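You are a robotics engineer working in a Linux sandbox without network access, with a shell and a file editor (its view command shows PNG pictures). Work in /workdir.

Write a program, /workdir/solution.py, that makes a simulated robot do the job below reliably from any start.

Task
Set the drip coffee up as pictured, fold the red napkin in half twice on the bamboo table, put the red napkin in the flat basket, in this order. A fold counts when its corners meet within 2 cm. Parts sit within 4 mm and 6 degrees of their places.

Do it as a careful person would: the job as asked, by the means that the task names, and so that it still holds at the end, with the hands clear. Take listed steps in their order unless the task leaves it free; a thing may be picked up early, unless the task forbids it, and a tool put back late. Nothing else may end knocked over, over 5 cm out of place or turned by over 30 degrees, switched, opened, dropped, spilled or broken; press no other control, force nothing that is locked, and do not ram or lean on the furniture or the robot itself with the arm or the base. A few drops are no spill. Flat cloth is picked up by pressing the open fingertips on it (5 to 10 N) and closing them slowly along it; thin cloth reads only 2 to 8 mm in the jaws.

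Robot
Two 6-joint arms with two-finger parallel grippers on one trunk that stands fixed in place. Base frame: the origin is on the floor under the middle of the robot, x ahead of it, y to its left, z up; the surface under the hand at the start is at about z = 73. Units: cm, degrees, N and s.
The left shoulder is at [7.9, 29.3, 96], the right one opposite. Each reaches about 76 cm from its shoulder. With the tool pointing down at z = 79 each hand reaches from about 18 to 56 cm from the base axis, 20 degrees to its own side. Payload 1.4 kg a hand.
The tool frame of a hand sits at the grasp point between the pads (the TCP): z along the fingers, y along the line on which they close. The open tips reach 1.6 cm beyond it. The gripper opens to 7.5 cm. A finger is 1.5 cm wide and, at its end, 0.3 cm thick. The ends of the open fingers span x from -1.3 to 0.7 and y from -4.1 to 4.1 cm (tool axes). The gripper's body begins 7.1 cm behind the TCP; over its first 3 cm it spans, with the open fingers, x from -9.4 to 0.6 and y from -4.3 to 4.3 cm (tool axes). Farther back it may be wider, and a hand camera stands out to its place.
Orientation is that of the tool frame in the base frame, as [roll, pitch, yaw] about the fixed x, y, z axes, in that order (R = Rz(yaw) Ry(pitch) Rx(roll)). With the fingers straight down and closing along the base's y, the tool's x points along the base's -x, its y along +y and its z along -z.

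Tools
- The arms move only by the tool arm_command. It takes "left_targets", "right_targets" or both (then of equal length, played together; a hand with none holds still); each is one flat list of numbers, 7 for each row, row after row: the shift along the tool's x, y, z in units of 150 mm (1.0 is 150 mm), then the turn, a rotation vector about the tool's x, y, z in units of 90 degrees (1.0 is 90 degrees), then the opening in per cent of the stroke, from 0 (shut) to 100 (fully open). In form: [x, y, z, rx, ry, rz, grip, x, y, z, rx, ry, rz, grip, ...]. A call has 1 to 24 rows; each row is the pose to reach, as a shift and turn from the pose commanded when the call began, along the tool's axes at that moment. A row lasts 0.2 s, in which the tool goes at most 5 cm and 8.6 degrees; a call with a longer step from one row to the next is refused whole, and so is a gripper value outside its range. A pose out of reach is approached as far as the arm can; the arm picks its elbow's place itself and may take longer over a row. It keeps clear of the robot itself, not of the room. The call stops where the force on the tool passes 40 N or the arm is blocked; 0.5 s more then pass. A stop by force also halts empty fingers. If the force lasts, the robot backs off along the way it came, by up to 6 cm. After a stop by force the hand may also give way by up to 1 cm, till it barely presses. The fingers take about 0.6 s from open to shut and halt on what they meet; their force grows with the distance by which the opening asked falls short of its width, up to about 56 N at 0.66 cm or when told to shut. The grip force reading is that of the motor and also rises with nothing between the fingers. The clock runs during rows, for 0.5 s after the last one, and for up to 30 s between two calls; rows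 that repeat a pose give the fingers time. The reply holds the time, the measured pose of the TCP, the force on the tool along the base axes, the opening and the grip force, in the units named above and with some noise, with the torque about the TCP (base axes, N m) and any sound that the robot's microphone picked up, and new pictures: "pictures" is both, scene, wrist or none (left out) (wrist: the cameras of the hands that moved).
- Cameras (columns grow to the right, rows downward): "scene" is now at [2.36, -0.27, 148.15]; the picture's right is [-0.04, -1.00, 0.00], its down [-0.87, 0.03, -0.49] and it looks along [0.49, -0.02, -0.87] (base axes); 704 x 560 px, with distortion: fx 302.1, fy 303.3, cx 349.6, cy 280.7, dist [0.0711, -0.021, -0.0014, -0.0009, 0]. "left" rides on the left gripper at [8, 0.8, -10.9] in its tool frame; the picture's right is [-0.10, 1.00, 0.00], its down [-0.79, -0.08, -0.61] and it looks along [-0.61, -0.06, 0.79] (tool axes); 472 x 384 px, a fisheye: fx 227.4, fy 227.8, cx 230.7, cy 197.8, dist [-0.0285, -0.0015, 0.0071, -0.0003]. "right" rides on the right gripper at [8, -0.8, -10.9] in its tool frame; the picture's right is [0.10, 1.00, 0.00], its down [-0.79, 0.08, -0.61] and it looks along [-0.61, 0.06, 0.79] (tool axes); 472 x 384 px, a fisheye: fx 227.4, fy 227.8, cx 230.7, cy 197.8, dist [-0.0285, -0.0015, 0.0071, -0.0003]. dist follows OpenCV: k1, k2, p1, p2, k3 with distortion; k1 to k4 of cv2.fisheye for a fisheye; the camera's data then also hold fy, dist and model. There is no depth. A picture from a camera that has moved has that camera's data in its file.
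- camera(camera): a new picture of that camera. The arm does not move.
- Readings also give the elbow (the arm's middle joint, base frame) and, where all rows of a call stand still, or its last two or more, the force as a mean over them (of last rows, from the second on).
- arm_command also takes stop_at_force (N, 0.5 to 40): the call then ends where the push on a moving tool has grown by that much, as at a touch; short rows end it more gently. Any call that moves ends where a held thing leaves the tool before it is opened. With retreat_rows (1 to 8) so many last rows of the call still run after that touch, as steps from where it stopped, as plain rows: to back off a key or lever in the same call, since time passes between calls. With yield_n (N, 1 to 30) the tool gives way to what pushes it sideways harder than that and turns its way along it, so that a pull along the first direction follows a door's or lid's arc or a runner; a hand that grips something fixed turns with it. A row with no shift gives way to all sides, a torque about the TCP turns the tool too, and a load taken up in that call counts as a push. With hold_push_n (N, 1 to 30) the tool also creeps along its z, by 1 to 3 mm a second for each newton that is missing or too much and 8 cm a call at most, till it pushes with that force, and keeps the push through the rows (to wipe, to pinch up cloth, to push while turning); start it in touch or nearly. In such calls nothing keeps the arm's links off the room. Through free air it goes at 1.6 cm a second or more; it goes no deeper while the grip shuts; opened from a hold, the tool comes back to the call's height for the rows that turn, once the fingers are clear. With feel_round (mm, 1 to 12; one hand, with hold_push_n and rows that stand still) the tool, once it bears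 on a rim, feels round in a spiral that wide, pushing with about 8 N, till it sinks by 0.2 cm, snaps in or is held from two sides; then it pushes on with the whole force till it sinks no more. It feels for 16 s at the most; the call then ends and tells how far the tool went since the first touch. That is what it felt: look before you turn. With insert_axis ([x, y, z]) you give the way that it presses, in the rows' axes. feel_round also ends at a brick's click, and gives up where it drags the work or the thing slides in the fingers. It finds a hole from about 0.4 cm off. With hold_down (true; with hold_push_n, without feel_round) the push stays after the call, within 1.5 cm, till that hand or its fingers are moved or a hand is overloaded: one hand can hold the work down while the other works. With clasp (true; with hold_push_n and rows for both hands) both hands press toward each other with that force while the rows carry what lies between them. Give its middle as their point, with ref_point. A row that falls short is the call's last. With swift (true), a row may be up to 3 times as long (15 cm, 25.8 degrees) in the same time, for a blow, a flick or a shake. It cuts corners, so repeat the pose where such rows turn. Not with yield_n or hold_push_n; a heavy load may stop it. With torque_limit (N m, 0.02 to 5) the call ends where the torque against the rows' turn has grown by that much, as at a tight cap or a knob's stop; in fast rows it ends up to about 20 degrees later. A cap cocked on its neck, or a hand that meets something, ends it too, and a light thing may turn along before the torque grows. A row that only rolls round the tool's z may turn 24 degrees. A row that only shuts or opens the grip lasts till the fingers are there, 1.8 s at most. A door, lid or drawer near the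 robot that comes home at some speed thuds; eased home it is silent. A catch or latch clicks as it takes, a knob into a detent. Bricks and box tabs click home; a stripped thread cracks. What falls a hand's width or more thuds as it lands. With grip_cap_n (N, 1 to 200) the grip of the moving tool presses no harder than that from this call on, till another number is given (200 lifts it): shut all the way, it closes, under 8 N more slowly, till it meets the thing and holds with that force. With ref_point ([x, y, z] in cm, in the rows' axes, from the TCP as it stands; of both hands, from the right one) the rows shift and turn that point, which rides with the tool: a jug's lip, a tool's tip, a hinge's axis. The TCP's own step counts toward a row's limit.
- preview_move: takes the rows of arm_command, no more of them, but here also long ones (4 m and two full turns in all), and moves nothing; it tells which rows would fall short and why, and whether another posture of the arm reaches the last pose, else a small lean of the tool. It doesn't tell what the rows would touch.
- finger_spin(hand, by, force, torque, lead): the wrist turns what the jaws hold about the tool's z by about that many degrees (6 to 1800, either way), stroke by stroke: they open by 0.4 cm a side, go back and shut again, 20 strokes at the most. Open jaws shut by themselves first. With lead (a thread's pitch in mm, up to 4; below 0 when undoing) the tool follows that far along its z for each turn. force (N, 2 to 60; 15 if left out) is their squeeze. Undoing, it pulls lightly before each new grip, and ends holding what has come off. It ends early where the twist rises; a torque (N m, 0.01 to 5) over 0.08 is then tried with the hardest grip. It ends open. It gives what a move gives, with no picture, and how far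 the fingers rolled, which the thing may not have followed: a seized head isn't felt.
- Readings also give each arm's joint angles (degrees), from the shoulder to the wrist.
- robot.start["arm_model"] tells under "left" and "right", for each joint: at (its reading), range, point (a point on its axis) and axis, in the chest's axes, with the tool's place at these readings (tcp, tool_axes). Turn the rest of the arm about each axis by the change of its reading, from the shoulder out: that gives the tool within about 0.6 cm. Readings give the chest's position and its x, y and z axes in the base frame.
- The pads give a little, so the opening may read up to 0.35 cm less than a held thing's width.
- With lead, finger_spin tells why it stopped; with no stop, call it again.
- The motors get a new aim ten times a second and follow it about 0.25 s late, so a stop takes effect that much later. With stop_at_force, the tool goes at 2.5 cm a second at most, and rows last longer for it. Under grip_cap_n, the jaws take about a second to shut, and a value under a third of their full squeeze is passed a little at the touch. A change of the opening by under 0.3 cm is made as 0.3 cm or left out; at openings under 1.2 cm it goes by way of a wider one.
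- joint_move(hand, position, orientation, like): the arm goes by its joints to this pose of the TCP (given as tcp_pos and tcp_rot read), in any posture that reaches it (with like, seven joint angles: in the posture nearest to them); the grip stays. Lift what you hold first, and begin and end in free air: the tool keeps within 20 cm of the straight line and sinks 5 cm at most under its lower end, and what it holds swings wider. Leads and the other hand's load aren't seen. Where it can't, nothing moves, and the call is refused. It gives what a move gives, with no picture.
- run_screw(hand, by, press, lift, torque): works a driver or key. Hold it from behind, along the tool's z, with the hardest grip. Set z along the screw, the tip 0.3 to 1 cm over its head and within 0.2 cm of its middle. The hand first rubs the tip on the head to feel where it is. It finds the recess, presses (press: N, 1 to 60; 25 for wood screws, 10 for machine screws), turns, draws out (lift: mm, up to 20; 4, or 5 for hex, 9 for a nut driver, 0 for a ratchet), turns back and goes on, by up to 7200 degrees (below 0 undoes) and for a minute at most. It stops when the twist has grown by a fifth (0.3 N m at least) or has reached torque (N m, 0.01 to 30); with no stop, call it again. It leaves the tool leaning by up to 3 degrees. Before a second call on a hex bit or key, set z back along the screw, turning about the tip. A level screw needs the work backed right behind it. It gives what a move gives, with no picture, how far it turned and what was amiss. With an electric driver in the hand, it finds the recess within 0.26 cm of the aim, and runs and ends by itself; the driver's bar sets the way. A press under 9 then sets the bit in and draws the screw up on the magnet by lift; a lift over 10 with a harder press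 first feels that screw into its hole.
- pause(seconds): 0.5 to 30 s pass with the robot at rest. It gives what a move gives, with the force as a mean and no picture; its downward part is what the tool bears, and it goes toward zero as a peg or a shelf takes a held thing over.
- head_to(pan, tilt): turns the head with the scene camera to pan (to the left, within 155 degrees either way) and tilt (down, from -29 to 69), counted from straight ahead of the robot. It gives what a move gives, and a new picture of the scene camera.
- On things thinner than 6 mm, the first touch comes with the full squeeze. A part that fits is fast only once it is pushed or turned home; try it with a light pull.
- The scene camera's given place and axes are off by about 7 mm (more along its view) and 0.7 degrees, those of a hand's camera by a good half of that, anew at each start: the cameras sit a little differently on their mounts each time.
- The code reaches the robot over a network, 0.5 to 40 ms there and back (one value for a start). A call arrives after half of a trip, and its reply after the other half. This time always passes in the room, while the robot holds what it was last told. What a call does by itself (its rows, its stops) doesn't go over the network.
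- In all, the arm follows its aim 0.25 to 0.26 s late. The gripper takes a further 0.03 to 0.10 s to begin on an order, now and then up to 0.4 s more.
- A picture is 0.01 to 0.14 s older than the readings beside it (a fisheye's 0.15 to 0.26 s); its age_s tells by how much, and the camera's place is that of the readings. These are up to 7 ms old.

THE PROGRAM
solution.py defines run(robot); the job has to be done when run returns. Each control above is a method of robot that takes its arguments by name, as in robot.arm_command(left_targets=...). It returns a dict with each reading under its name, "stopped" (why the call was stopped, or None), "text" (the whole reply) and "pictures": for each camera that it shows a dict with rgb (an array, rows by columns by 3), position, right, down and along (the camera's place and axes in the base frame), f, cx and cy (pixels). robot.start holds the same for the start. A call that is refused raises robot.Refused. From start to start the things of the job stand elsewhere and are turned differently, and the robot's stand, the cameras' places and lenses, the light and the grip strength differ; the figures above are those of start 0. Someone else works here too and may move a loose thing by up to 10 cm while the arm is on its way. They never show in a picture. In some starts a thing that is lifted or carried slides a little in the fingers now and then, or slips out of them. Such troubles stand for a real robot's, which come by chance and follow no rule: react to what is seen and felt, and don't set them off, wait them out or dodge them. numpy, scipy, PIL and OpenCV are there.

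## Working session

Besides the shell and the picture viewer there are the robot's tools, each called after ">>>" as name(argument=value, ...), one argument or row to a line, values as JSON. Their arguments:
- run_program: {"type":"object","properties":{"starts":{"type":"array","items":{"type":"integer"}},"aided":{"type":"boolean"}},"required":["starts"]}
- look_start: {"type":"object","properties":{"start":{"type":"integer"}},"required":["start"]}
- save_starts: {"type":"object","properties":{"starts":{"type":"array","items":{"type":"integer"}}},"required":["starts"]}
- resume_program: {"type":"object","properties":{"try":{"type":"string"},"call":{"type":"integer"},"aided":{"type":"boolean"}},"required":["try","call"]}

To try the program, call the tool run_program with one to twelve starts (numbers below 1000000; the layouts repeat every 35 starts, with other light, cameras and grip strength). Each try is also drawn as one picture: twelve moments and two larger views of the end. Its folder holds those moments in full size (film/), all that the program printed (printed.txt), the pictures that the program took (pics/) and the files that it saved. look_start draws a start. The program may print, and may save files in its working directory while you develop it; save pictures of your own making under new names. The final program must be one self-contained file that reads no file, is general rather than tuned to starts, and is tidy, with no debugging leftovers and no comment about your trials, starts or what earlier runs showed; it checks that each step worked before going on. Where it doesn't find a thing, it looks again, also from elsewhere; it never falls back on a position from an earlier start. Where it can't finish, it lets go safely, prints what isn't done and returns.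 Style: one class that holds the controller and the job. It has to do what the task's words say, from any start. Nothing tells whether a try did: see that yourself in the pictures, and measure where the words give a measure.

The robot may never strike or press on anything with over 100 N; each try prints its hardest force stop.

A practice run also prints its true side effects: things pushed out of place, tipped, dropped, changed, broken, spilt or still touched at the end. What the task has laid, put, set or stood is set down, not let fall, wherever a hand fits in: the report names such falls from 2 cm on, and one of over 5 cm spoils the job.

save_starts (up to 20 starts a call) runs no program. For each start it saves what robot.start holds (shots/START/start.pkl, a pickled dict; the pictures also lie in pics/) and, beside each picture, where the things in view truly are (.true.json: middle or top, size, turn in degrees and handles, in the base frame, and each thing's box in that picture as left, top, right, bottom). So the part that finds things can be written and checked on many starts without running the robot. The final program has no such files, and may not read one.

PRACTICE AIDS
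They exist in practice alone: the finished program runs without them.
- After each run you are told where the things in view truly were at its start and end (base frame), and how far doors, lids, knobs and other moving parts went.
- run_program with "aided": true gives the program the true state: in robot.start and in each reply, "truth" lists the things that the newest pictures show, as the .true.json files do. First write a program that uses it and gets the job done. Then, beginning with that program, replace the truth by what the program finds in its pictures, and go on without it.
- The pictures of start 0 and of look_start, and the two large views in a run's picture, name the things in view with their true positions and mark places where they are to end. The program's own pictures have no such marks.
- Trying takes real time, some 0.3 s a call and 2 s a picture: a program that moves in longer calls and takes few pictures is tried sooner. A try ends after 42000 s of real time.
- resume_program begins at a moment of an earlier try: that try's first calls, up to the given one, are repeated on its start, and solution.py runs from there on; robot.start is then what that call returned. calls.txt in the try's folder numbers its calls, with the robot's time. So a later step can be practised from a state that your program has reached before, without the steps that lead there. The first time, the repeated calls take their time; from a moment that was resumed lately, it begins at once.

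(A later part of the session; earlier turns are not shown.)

```bash
cd /workdir; ls; ls src; wc -l src/*; cat build.sh; cat tmp/x2.py; cat tmp/vars.py
```

```text
build.sh
pics
runs
shots
solution.py
src
start0
tmp
10_geom.py
20_shapes.py
30_vision.py
35_search.py
40_plan.py
45_cloth.py
50_class.py
60_coffee.py
70_napkin.py
80_run.py
   159 src/10_geom.py
    80 src/20_shapes.py
   233 src/30_vision.py
   108 src/35_search.py
   213 src/40_plan.py
    77 src/45_cloth.py
   355 src/50_class.py
   170 src/60_coffee.py
   436 src/70_napkin.py
    60 src/80_run.py
  1891 total
#!/bin/bash
cd /workdir; cat src/[0-9]*.py > tmp/core.py
cp tmp/core.py solution.py; for f in "$@"; do cat tmp/$f.py >> solution.py; done
python3 -c "import ast;ast.parse(open('/workdir/solution.py').read())"

import os
K=os.getcwd().split('start')[-1]
V=dict(aside=17,levels=8,slack=.25,force=8,force2=6,share=(.2,0,.1),follow=.45,margin=4.2,room1=3,near1=27,gap1=5,wide4=2.0,again=.7,deep1=3.5,up1=24,way1=((8,6.5),(3,3.2)),hold1=(3.7,2.5),inset1=(1.4,1.2),bias1=(-.25,.85),low1=2,thick=(0,.2,.45),wedge=.5,up4=6,open1=3,fore1=.9,drift=.7,wide2=13.5,up2=(8,20),up3=4,wait2=1.3,lean2=44,out2=.2,deep2=3.5,inset2=(1.0,1.2),far=47,land=2.9,low4=1.1,fore4=1.2,rise4=.3,open4=3.5,low2=1.6,way2=((-7,7),(-2.8,6),(-1.3,3.4)),open2=3,fore2=1.5,behind=6.9,past=.5,gap4=1.3,lift4=.2,follow4=.55,inset4=1.6,lean4=4,deep3=3.5,fore3=1,low3=2,open3=3.5,lean5=3,gap5=7,stages=2,force5=6,speed5=1.3,lane=10.5,yaw5=95,gate=19,high4=3.5,high5=6,speed3=1.2,end3=4.3,tries=4,coffee=1,cap=700,stow=1)
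V.update(VARS.get(int(K.split('_')[0]),{}))
def tc(s): return np.array(s.truth['red napkin']['own_corners'])
_obs=Dbg.observe
def obs(s,c,p):
    r=_obs(s,c,p)
    if 'red napkin' in s.truth and 'tea' in s.placed:
        C=tc(s);s.P('    NAP',s.nobs-1,c[0],*(C-[0,0,73]),s.truth['red napkin'].get('lies_open'))
    return r
Dbg.observe=obs
def spot(s,hand,frame,side,within):
    f=Job.spot_corner(s,hand,frame,side,within);s.P('    hem',hand[0],within,'from',frame[:2,3],'by',f);return f
Dbg.spot_corner=spot
def pressed(s,frames,held,deep,force):
    Job.pressed(s,frames,held,deep,force)
    for h,f in frames.items():
        t=invert(f)@s.tool(h);s.P('@ pressed',h[0],'obs',s.nobs-1,'miss',held[h]-deep[h],'z %.2f'%carry(t,TIPS)[2],'roll %.1f'%(np.degrees(t[2,1])*np.sign(t[0,1])),s.tilts.get(h))
Dbg.pressed=pressed
Dbg.levelled=lambda s,w,r:s.P('@ level',*['%s %.2f F%.0f>%.1f'%(h[0],s.lever(h,w[h])/s.gap[h]*2,s.reading[h+'_force'][2],r[h]) for h in r])
_att=Job.attempt
def att(s,step,*a):
    if step.__name__=='begin': s.P(VARS.get(int(K.split('_')[0])))
    if not V['coffee'] and step.__name__ in('place','make_room'):
        if a: s.placed.append(a[0]);s.put(a[0],seat(a[0],s.poses()),[0]*6)
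        return True
    if step.__name__=='stow' and not V['stow']: raise KeyboardInterrupt('end')
    if step.__name__=='fold' and not V['coffee']:
        for k in range(3):
            try: step();return True
            except RuntimeError as e:
                s.P('>>',e)
                if 'layers' not in str(e): break
        raise KeyboardInterrupt('end')
    if step.__name__=='stow' and V.get('once',1):
        try: step();return True
        except RuntimeError as e: s.P('>>',e);s.release();s.survey();return False
    if step.__name__=='place' and getattr(s,'skip',0):
        s.placed.append(a[0]);s.missed.discard(a[0]);return True
    r=_att(s,step,*a)
    if not r: s.skip=1
    if not r: s.P('FAILED',step.__name__,*a)
    if a==('tea',): s.P('COFFEE DONE at call',s.n);pickle.dump(s.state(),open('coffee.pkl','wb'))
    if not r and step.__name__ in('place','make_room'):
        with contextlib.suppress(RuntimeError): s.release()
        if a: s.placed.append(a[0]);s.missed.discard(a[0])
        return True
    return r
Dbg.attempt=att
_note=Dbg.note
def note(s,r):
    _note(s,r)
    if r['clock']>(V['cap'] if V['coffee'] else 340): raise KeyboardInterrupt('cap')
Dbg.note=note
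if not V['coffee']:
    def see(s,c,name): return None if name in s.placed else _see(s,c,name)
    _see=Dbg.see;Dbg.see=see

S=[1085+k for k in (0,2,5,7,9,12,16,20,23,28,31,33)]
VARS={s:dict(deep3=(1.4,2.0,2.6)[i%3],end3=(5.7,5.3,4.9)[i%3]) for i,s in enumerate(S)}
```

```bash
cd /workdir; cat src/70_napkin.py
```

```text
    # ------------------------------------------------------------ the napkin

    def find_napkin(self):
        """Looks the table over and finds the napkin; returns its length along its yaw and its width."""
        self.survey()
        picture, eye = self.pictures['scene'], self.eye('scene')
        spots = cloth_spots(picture, eye)
        if len(spots) * PITCH ** 2 < 100:
            raise RuntimeError('not found: napkin')
        self.corners, frame = cloth_corners(spots, self.yaw)
        self.cloth, self.yaw = spots[::7], heading(frame[:2, 0])
        self.edge = self.edge or table_edge(picture, eye, frame[1, 3])
        return np.ptp(carry(invert(frame), spots)[:, :2], axis=0)

    def fit_open_napkin(self):
        for quarter in range(4):
            yaw = heading(self.corners[2:].sum(0) - self.corners[:2].sum(0)) + 90 * quarter
            self.put('napkin', flat_frame(self.cloth.mean(0), yaw), [0.5, 0.5, 0.02, 0.1, 0.1, 2])
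            if self.see('scene', 'napkin'):
                self.corners = np.roll(carry(self.pose('napkin'), CORNERS), quarter, 0)
                return
        del self.anchor['napkin']

    def spot_corner(self, hand, frame, side, within):
        """The shift that puts a frame on a corner in a hand's last picture, or None. The cloth lies toward x and side."""
        picture, eye = self.pictures[hand], self.eye(hand)
        spots = carry(invert(frame), cloth_spots(picture, eye))[:, :2] * [1, side]
        spots = spots[(abs(spots - 1.5) < within + 2).all(1)]
        if len(spots) < 40:
            return None
        corner = spots[np.argmin(spots.sum(1))]
        for axis in (0, 1):
            along = spots[abs(spots[:, 1 - axis] - corner[1 - axis] - 1.3) < 0.7]
            corner[axis] = np.quantile(along[:, axis], 0.02) if len(along) else corner[axis]
        found = frame @ shift(corner[0], side * corner[1])
        around = carry(invert(eye) @ found, [[x, side * y, 0] for x, y in itertools.product((-0.9, 0, 1), repeat=2)])
        if abs(corner).max() < within and sample(picture['clear'], project(picture, around)).min() > 0.9:
            return (found - frame)[:3, 3]
        return None

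    def spot_side(self, hand, frame, _, within):
        """Does the same for the middle of a side of the folded napkin."""
        x, y, _ = carry(invert(frame), cloth_spots(self.pictures[hand], self.eye(hand))).T
        if np.sum((x < 8) & (abs(y) < 2.5)) * PITCH ** 2 < 10:
            return None
        middle = np.array([np.quantile(x[abs(y) < 2.5], 0.01), np.quantile(y[x < 8], [0.01, 0.99]).mean()])
        return frame[:3, :2] @ middle if abs(middle).max() < within else None

    def gauge(self, hand, frame, within):
        """Learns a hand's height from how large the check looks beside a corner that lies flat."""
        def miss(x):
            eye = self.eye(hand, x)
            ways = rays @ eye[:3, :3].T
            spots = eye[:3, 3] + ways * (patch[2, 3] - eye[2, 3]) / ways[:, 2:]
            return (norm(spots[:2] - spots[2:], axis=1) / 2 - CHECK) / 0.04

        step = self.spot_corner(hand, frame, SIDE[hand], within)
        if step is not None:
            patch = shift(*step) @ frame @ shift(2.7, 3.7 * SIDE[hand], 0.15)
            steps = check_steps(self.pictures[hand], self.eye(hand), patch)
            if steps is not None:
                rays = carry(invert(self.eye(hand)) @ patch, np.column_stack([[*steps, *-steps], np.zeros(4)]))
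                self.learn(miss, hand)

    def track(self, frames, doubts, side, hem=True):
        """Corrects the hands' frames on their corners; a corner not yet seen moves with the other."""
        spot = self.spot_corner if hem else self.spot_side
        steps = {hand: spot(hand, frames[hand], side * SIDE[hand], doubt) for hand, doubt in doubts.items()}
        for (hand, step), other in zip(steps.items(), reversed(steps.values())):
            if step is not None:
                frames[hand], doubts[hand] = shift(*step) @ frames[hand], max(doubts[hand] / 2, 1.5)
            elif other is not None and doubts[hand] > 3:
                frames[hand] = shift(*other) @ frames[hand]
            else:
                doubts[hand] = min(1.5 * doubts[hand], 6)

    def lead(self, *aims, level=(), upright=10, onward=(0, 0, 0), **options):
        """Moves the hands' fingertips through spots, each hand tilted so that it has room there and a step onward."""
        ways = {hand: [] for hand in aims[0]}
        for aim in aims:
            tools, tilts = ease(aim, self.poses(), self.tilts, level, self.tools(), 0, upright, onward)
            self.tilts.update(tilts)
            for hand, way in ways.items():
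                way.append(self.reading_for(hand, tools[hand]))
        if not self.glide(ways, **options):
            for hand in ways:
                self.settle(hand)
            self.glide({hand: way[-1:] for hand, way in ways.items()}, **options)
            if self.reading['stopped'] or max(norm((tools[hand] - self.tool(hand))[:3, 3]) for hand in ways) > 3:
                raise RuntimeError('the arms did not get to where they were sent')
        return tools

    def press(self, ways, shares, force):
        """Presses open fingers down and rolls each hand until both bear, the one toward its way the more by a share."""
        rolls, steps = dict.fromkeys(ways, 0.0), dict.fromkeys(ways, 1.2)
        for tries in range(V['levels']):
            rows = {}
            for hand, roll in rolls.items():
                tips = shift(*carry(self.aim[hand], TIPS)) @ turn(2, heading(ways[hand]))
                rows[hand] = [(tips @ turn(1, roll) @ invert(tips) @ self.aim[hand], self.gap[hand])] * (5 if tries else 10)
            self.play(rows, hold_push_n=force)
            for hand, before in rolls.items():
                miss = shares[hand] - self.lever(hand, ways[hand]) / (self.gap[hand] / 2)
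                steps[hand] = max(steps[hand] * (0.6 if miss * before < 0 else 1), 0.3)
                rolls[hand] = np.sign(miss) * steps[hand] * (miss < -0.5 or miss > 0.5 and steps[hand] > 0.3)
            self.levelled(ways, rolls)
            if not any(rolls.values()):
                break
        for hand in (hand for hand, roll in rolls.items() if shares[hand] and not roll):
            self.learn(lambda x: self.on_table(hand, ways[hand], x), hand)

    def on_table(self, hand, way, x):
        """The misfit of a pressed hand whose finger toward way stands on the cloth, and the other on the table."""
        tool = self.tool(hand, x)
        roll = np.degrees(tool[2, 1]) * np.sign(tool[:3, 1] @ way)
        return np.array([(carry(tool, TIPS)[2] - TABLE - 0.05) / 0.25, (roll - 1.3) / 1.0])

    def lever(self, hand, way):
        """How far toward way from the middle of the fingertips the table bears on them."""
        push = np.array(self.reading[hand + '_force'])
        moment = 100 * np.array(self.reading[hand + '_moment']) - np.cross(self.tool(hand)[:3, :3] @ TIPS, push)
        return moment @ np.cross(way, [0, 0, 1]) / max(push[2], 3)

    def levelled(self, *args):
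        pass

    def holds_cloth(self, hand):
        return self.gap[hand] == 0 and 0.07 < self.reading[hand + '_finger_gap'] < 2.0 and not self.load(hand)

    def pinch(self, frames, facings, spots, layers, upright=10, retries=2):
        """Gathers cloth between the fingers and lifts it a little. Returns where in their frames the hands hold it.

        Each hand has a frame on a corner, with x into the cloth, and a spot in it. There its inner finger stands, while
        the outer one sweeps up the hem from the table.
        """
        def aim(hand):
            return carry(frames[hand], [spots[hand][0] - wide / 2, spots[hand][1], 0]), heading(ways[hand]) + 90 * facings[hand]

        def over(hand, z):
            (spot, yaw), (swing, lean, _) = aim(hand), self.tilts[hand]
            back = z * np.tan(np.radians(lean)) + 0.012 * lean
            return tips_pose(spot + carry(turn(2, yaw + swing), [-back, 0, z]), yaw + swing, lean, -(1 + 0.8 * layers) * facings[hand])

        def tilt(guesses):
            self.tilts.update(ease({hand: aim(hand) for hand in frames}, self.poses(), guesses, frames, self.tools(), wide, upright)[1])

        def closing(hand, start, gap):
            pose, gap = gathering(self.aim[hand], ways[hand], start, gap, V['thick'][layers // 2], V['follow'])
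            drift = V['drift'] * (layers == 2) * (0.6 + 2.4 * np.tan(np.radians(self.tilts[hand][1]))) * (start - gap) / wide
            return shift(*carry(turn(2, aim(hand)[1]), [-drift, 0, 0])) @ pose, gap

        height, wide, ways = 0.5 * layers - 0.3, V['gap1'] if layers < 4 else V['deep3'] + V['wide4'], {hand: frame[:3, 0] for hand, frame in frames.items()}
        doubts = dict.fromkeys(frames, 4 if layers == 1 else 5)
        tilt(None)
        for hand in frames:
            self.travel(hand, over(hand, 9), gap=wide, look=True)
        for z in (height + 4, height + 1):
            self.track(frames, doubts, 1, layers < 4)
            tilt(self.tilts)
            self.glide({hand: [self.reading_for(hand, over(hand, z))] for hand in frames}, speed=2.0, look=True)
        self.anchor.pop('napkin', None)
        self.track(frames, doubts, 1, layers < 4)
        if max(doubts.values()) >= 6:
            raise RuntimeError("the napkin's corner is not where it was")
        for hand, _ in itertools.product(frames, range(2)):
            if norm((over(hand, height + 0.7) - self.tool(hand))[:2, 3]) > 0.2:
                self.nudge(hand, over(hand, height + 0.7))
        held = {hand: spots[hand] + (carry(self.tool(hand), TIPS) - carry(over(hand, height + 0.7), TIPS)) @ frame[:3, :2]
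                for hand, frame in frames.items()}
        self.press(ways, dict.fromkeys(frames, V['share'][layers // 2]), V['force'])
        self.pressed(frames, held, spots, V['force'])
        for _ in range(4):
            starts = {hand: self.reading[hand + '_finger_gap'] for hand in frames}
            shares = [*np.linspace(1, 0, int(max(starts.values()) / 0.35) + 2)[1:], 0, 0]
            if self.play({hand: [closing(hand, start, start * share) for share in shares] for hand, start in starts.items()}, look=True, hold_push_n=V['force']):
                break
        self.rise(frames, 3, 0)
        empty = {hand: frame for hand, frame in frames.items() if not self.holds_cloth(hand)}
        if empty and not retries:
            raise RuntimeError('the fingers did not catch the napkin')
        return held | self.pinch(empty, facings, spots, layers, upright, retries - 1) if empty else held

    def pressed(self, frames, held, deep, force):
        self.play({hand: [(self.aim[hand], self.gap[hand])] for hand in frames}, look=True, hold_push_n=force)

    def near_corners(self):
        """A frame in the middle of the near side with x along the napkin, and like frames on that side's ends."""
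        yaw = heading(self.corners[2:].sum(0) - self.corners[:2].sum(0))
        return flat_frame(self.corners[:2].mean(0), yaw), {hand: flat_frame(corner, yaw) for hand, corner in zip(SIDE, self.corners)}

    def align(self, tools):
        for (hand, goal), _ in itertools.product(tools.items(), range(2)):
            if abs(goal - self.tool(hand))[:3, 3].max() > 0.25:
                self.nudge(hand, goal)

    def slacken(self, frames):
        """Shifts the hands' frames toward each other, by more than the taut cloth holds the hands back."""
        way = turn(2, heading(carry(self.tool('left'), TIPS) - carry(self.tool('right'), TIPS)))[:3, 0]
        pull = np.mean([side * way @ (self.read(hand) - self.aim[hand])[:3, 3] for hand, side in SIDE.items()])
        for hand, side in SIDE.items():
            frames[hand] = shift(*side * way * (pull + V['slack']) * (pull > 0.15)) @ frames[hand]

    def open_toward(self, moves, opening):
        """Opens the fingers while each hand makes a small move."""
        shares = [*np.linspace(0, 1, int(4 + max(map(norm, moves.values()))) + 1)[1:], 1]
        if not self.play({hand: [(shift(*move * share) @ self.aim[hand], opening * share) for share in shares] for hand, move in moves.items()}, look=True):
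            self.play({hand: [(self.aim[hand], opening)] * 3 for hand in moves}, look=True)

    def rise(self, hands, height, gap=None, back=0.0):
        """Lifts hands, and draws them back along their lean by a share of the height."""
        self.glide({hand: [shift(*self.aim[hand][:2, 2] * -back * height, height) @ self.aim[hand]] for hand in hands}, gap=gap, speed=1.5, look=True)
        for hand in hands:
            self.settle(hand)

    def touch(self, aims, onward, gap=0.0, roll=0.0):
        """Presses fingertips on the cloth at spots, the hands leaning as little as lets them move onward."""
        ends = {hand: (spot + onward, yaw) for hand, (spot, yaw) in aims.items()}
        self.tilts.update(ease(ends, self.poses(), None, aims, self.tools(), 3, V['lean4'])[1])
        for z in (6, 2.2):
            poses = {}
            for hand, (spot, yaw) in aims.items():
                swing, lean, _ = self.tilts[hand]
                poses[hand] = tips_pose(spot + carry(turn(2, yaw + swing), [-z * np.tan(np.radians(lean)), 0, z]), yaw + swing, lean, roll)
            self.glide({hand: [self.reading_for(hand, pose)] for hand, pose in poses.items()}, gap=gap, speed=2.0, look=z < 3)
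        self.align(poses)
        self.play({hand: [(self.aim[hand], gap)] * 10 for hand in aims}, look=True, hold_push_n=V['force2'])

    def smooth(self, hand, corner, inset, facing):
        """Strokes a creased hem flat toward a corner, a frame with x into the cloth.

        One finger holds the cloth down while the other, a little higher, opens over the hem.
        """
        way, start, lift = corner[:3, 0], V['gap4'], V['lift4']
        spot = carry(corner, [V['behind'] - start / 2, inset, 0])
        self.touch({hand: (spot, heading(way) + 90 * facing)}, -3 * way, start, facing * np.degrees(lift / (start + 0.3)))
        gaps = np.minimum(np.arange(start + 0.4, V['behind'] + V['past'] + 0.8, 0.4), V['behind'] + V['past'])
        self.play({hand: [gathering(self.aim[hand], way, start, gap, -lift, V['follow4']) for gap in gaps]}, look=True, hold_push_n=V['force2'])

    def slide(self, aims, way):
        """Presses shut fingers on the napkin and draws it over the table."""
        self.touch(aims, way)
        self.glide({hand: [shift(*way) @ self.aim[hand]] for hand in aims}, speed=0.8, hold_push_n=V['force2'])
        self.rise(aims, 8)
        self.corners += way

    def draw_back(self, facings, width):
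        """Slides the napkin away from the table's edge and the trunk until there is room to pinch its near hem."""
        start = self.near_corners()[0]
        way = start[:3, 0] * (max(self.edge + V['room1'], V['near1']) - self.corners[:2, 0].min())
        if way[0] > 1.5:
            self.anchor.pop('napkin', None)
            for hand, pose in ease(line_aims(start, 11, 12, width + 4, facings), self.poses())[0].items():
                self.travel(hand, pose, gap=0)
            self.slide(line_aims(start, 13, 0, width, facings), way)

    def first_fold(self):
        """Lifts the napkin by its near corners, lays its lower half down and the upper half back on it."""
        def aims(frame, x, z):
            return line_aims(frame, x, z, width, facings)

        def over(x, z):
            return {hand: (carry(frame, [V['hold1'][hand == 'right'] + x, held[hand][1] + V['bias1'][hand == 'right'], z]), heading(site[:2, 0]) + 90)
                    for hand, frame in ends.items()}

        self.fit_open_napkin()
        self.draw_back({'left': -0.5, 'right': 0.5}, 22)
        facings, site = {'left': 1, 'right': 1}, strip_site(self.poses(), self.edge, self.corners[:, 1].max())
        start, frames = self.near_corners()
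        lean = ease(line_aims(site, 4, 3, 27.5, facings), self.poses(), None, SIDE)[1]['left'][1]
        spots = {hand: (V['deep1'], SIDE[hand] * inset) for hand, inset in zip(SIDE, V['inset1'])}
        held = self.pinch(frames, facings, spots, 1, np.clip(lean - 5, 10, V['up1']))
        width, hang = norm(self.corners[0] - self.corners[1]) + held['left'][1] - held['right'][1], SQUARE - 2.6
        self.lead(aims(start, 4, 6), aims(start, 7, 17), aims(start, 9, hang + 2), speed=2.0, look=True)
        self.lead(*(aims(blend(start @ shift(9), site @ shift(-2), share), 0, hang + 2) for share in (0.25, 0.5, 0.75, 1)), speed=2.0, look=True)
        self.lead(aims(site, 3.5, hang - 3), aims(site, 10, hang - 10), aims(site, 17, hang - 17), speed=1.5, look=True)
        ends = {hand: site @ shift(y=-SIDE[hand] * SQUARE / 2) for hand in SIDE}
        doubts = dict.fromkeys(SIDE, 6)
        for x, z in (*V['way1'], (0, V['low1'])):
            self.track(ends, doubts, 1)
            self.lead(over(x, z), level=SIDE if z < 5 else (), speed=1.5, look=True)
        self.slacken(ends)
        self.align(self.lead(over(0, V['low1']), level=SIDE, speed=1.0))
        self.open_toward(dict.fromkeys(SIDE, -site[:3, 0] * V['fore1']), V['open1'])
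        self.retire(SIDE, 6, ['right'])
        self.park('right')
        self.yaw = heading(site[:2, 1])
        self.flatten({'left': ends['right'] @ turn(2, 90)})

    def flatten(self, frames):
        """Strokes along the crease that the first fold's pinch has left at the strip's near corner."""
        doubts = {'left': 4}
        for z in (9, 5):
            spot = carry(frames['left'], [3, -1.5, z])
            self.travel('left', ease({'left': (spot, heading(frames['left'][:2, 0]) - 90)}, self.poses(), None, SIDE, self.tools())[0]['left'], gap=5, look=True)
            self.track(frames, doubts, 1)
        self.smooth('left', frames['left'], -V['inset4'], -1)
        self.rise(['left'], 7)

    def take_open_corner(self, frame):
        """Pinches the strip's two loose layers. Where they stand across the jaws and keep them open, it lays them flat again."""
        frames = {'left': frame}
        held = self.pinch(frames, {'left': -1}, {'left': (V['deep2'], -V['inset2'][0])}, 2, V['up2'][0])
        if self.reading['left_finger_gap'] < V['wedge']:
            return held
        self.open_toward({'left': -frame[:3, 0] * V['fore1']}, V['open1'])
        self.rise(['left'], 6)
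        self.flatten(frames)
        raise RuntimeError("the fingers did not catch both of the napkin's layers")

    def second_fold(self):
        """Lifts the strip's near end over to its far end."""
        def over(x, z, hands=SIDE):
            return {hand: (carry(ends[hand], [V['land'] - x, V['wide2'] * (hand == 'right') - held[hand][1] - V['out2'], z]),
                           heading(start[:2, 0]) + 90 * facings[hand]) for hand in hands}

        def follow():
            """Keeps track of the far corner, which the upper half may drag along; tells how far it has gone ahead."""
            before, doubts['left'] = ends['left'], max(doubts['left'], 2.5)
            self.track(ends, doubts, -1)
            ends['right'] = ends['left']
            return way @ (ends['left'] - before)[:3, 3]

        facings = {'left': -1, 'right': 1}
        self.draw_back({'left': -0.5}, 0)
        start, frames = self.near_corners()
        held = self.take_open_corner(frames['left'])
        self.go('left', tips_pose([*carry(self.tool('left'), TIPS)[:2], TABLE + V['wait2']], heading(start[:2, 0]) - 90, V['lean2']), speed=2.0)
        held |= self.pinch({'right': frames['right']}, facings, {'right': (V['deep2'], V['inset2'][1])}, 2, V['up2'][1])
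        back = max(self.corners[2:, 0].mean() - max(V['far'], self.edge + 18), 0)
        ends = dict.fromkeys(SIDE, flat_frame(self.corners[3] - back * start[:3, 0], heading(start[:2, 0]) + 180))
        way = start[:3, 0]
        doubts, style = {'left': 7}, dict(level=['left'], upright=V['up3'], onward=way * V['fore2'])
        self.lead(over(V['land'] - 24.8, 6), speed=1.5, look=True)
        self.lead(over(V['land'] - 20.8, 10), over(V['land'] - 14.3, 11), **style, speed=1.5, look=True)
        for first in (0, 1):
            for x, z in (*V['way2'][first:], (0, V['low2'])):
                follow()
                self.lead(over(x, z), **style, speed=1.5, look=True)
            if follow() < V['again']:
                break
        self.slacken(ends)
        self.align(self.lead(over(0, V['low2'], ['right']), **style, speed=1.5, look=True))
        self.open_toward({'right': way * V['fore2']}, V['open2'])
        self.retire(['right'], 7)
        self.align(self.lead(over(0, V['low4'], ['left']), **{**style, 'upright': V['up4']}, speed=1.5, look=True))
        self.open_toward({'left': way * V['fore4'] + [0, 0, V['rise4']]}, V['open4'])
        self.rise(['left'], 6)
        self.smooth('left', ends['left'], V['inset4'], 1)
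        self.retire(['left'], 7)

    def fold(self):
        """Folds the napkin until its outline is that of four layers."""
        for _ in range(3):
            length, width = self.find_napkin()
            if max(length, width) < 21:
                return
            if length < 26 or 21 < width < 26:
                break
            (self.first_fold if width > 21 else self.second_fold)()
        raise RuntimeError('the napkin does not lie fit for folding')

    def retire(self, hands, height, leaving=None):
        """Takes hands up off the cloth, and then those that are leaving toward their own sides."""
        self.rise(hands, height, back=0.5)
        aims = {}
        for hand in hands if leaving is None else leaving:
            spot, yaw = carry(self.tool(hand), TIPS), heading(-self.tool(hand)[:2, 0])
            aims[hand] = np.array([0.55 * spot[0] + 16, spot[1] - V['aside'] * SIDE[hand], TABLE + 17]), 0.6 * yaw
        if aims:
            self.lead(aims)

    def swivel(self, start, end):
        """Slides and turns the folded napkin from one frame to another under the left hand's open fingertips."""
        def way(yaw, z=0.0):
            frames = (blend(start, end, share) for share in np.linspace(0, 1, 5))
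            return [tips_pose(carry(frame, [0, 0, z]), heading(frame[:2, 0]) + yaw, V['lean5']) for frame in frames]

        poses, gap = self.poses(), V['gap5']
        yaw = min(range(-180, 180, 10), key=lambda yaw: sum(norm(strains('left', pose, gap, poses)) + 0.01 * abs(joints('left', pose)[5]) for pose in way(yaw)))
        self.travel('left', way(yaw, 7)[0], gap=gap, look=True)
        self.go('left', way(yaw, 2.5)[0], speed=2.0)
        for share in np.linspace(0, 1, V['stages'] + 1)[1:]:
            self.press({'left': self.tool('left')[:3, 1] * [1, 1, 0]}, {'left': 0}, V['force5'])
            before = blend(start, end, share - 1 / V['stages'])
            steps = (blend(start, end, share - rest / V['stages']) for rest in (0.5, 0))
            self.go('left', *(step @ invert(before) @ self.tool('left') for step in steps), speed=V['speed5'], look=True, hold_push_n=V['force5'])
        self.retire(['left'], 7)
        self.yaw += 0.8 * untwist(invert(start) @ end)[5]

    def lane(self):
        """How far ahead the folded napkin passes between the table's edge and the server."""
        nearest = carry(self.pose('server'), [[x, y, 0] for x in (-6.4, 6.4) for y in (-4.7, 4.7)])[:, 0].min() - 2
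        return max(min(self.pose('basket')[0, 3], nearest - V['lane'], 45), self.edge + 10)

    def line_up(self):
        """Brings the folded napkin into its lane, within the right hand's reach and with its last fold ahead."""
        x = self.lane()
        for _ in range(3):
            start = flat_frame(self.cloth.mean(0), self.yaw)
            end = flat_frame([x, max(30 - np.sqrt(49 ** 2 - (x - 6) ** 2), -5)], V['yaw5'])
            if norm((end - start)[:3, 3]) < 5 and abs(untwist(invert(start) @ end)[5]) < 25:
                return
            self.swivel(start, end)
            self.find_napkin()

    def draw_into_basket(self):
        """Draws the folded napkin by the middle of its last fold over the table and the basket's rim."""
        def trail(frame, x, z):
            return {'right': (carry(frame, [x, 0, z]), heading(frame[:2, 0]) + 90)}

        spine = self.near_corners()[0]
        self.pinch({'right': spine}, {'right': -1}, {'right': (V['deep3'], 0.5)}, 4)
        start, basket = flat_frame(carry(self.tool('right'), TIPS), heading(spine[:2, 0]) + 180), self.pose('basket')
        end = flat_frame(basket[:3, 3], (heading(basket[:2, 0]) + 45) % 90 - 135)
        gate = flat_frame([self.lane(), min(end[1, 3] + V['gate'], start[1, 3] - 3)], -90)
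        across = carry(invert(end), gate[:3, 3])[1]
        rim = flat_frame(carry(end, [-10, 0.3 * across, 0]), heading(end[:2, 0]) - 1.5 * across)
        end = end @ shift(y=-0.1 * across)
        self.lead(trail(start, 2, V['high4']), trail(gate, 0, V['high4']), trail(rim, 0, V['high5']), speed=V['speed3'], look=True)
        self.lead(trail(end, -2, V['high5']), trail(end, V['end3'] - 0.7, V['high5'] - 2.5), speed=V['speed3'], look=True)
        self.align(self.lead(trail(end, V['end3'], V['low3']), level=['right'], speed=1.0, look=True))
        self.open_toward({'right': end[:3, 0] * V['fore3']}, V['open3'])
        self.rise(['right'], 8)
        self.yaw = heading(end[:2, 0]) + 180

    def share_in_basket(self):
        self.find_napkin()
        return np.mean(abs(carry(invert(self.pose('basket')), self.cloth)[:, :2]).max(1) < 11)

    def stow(self):
        if self.share_in_basket() < 0.1:
            self.line_up()
            self.draw_into_basket()
        if self.share_in_basket() < 0.9:
            raise RuntimeError('the napkin does not lie in the basket')
```

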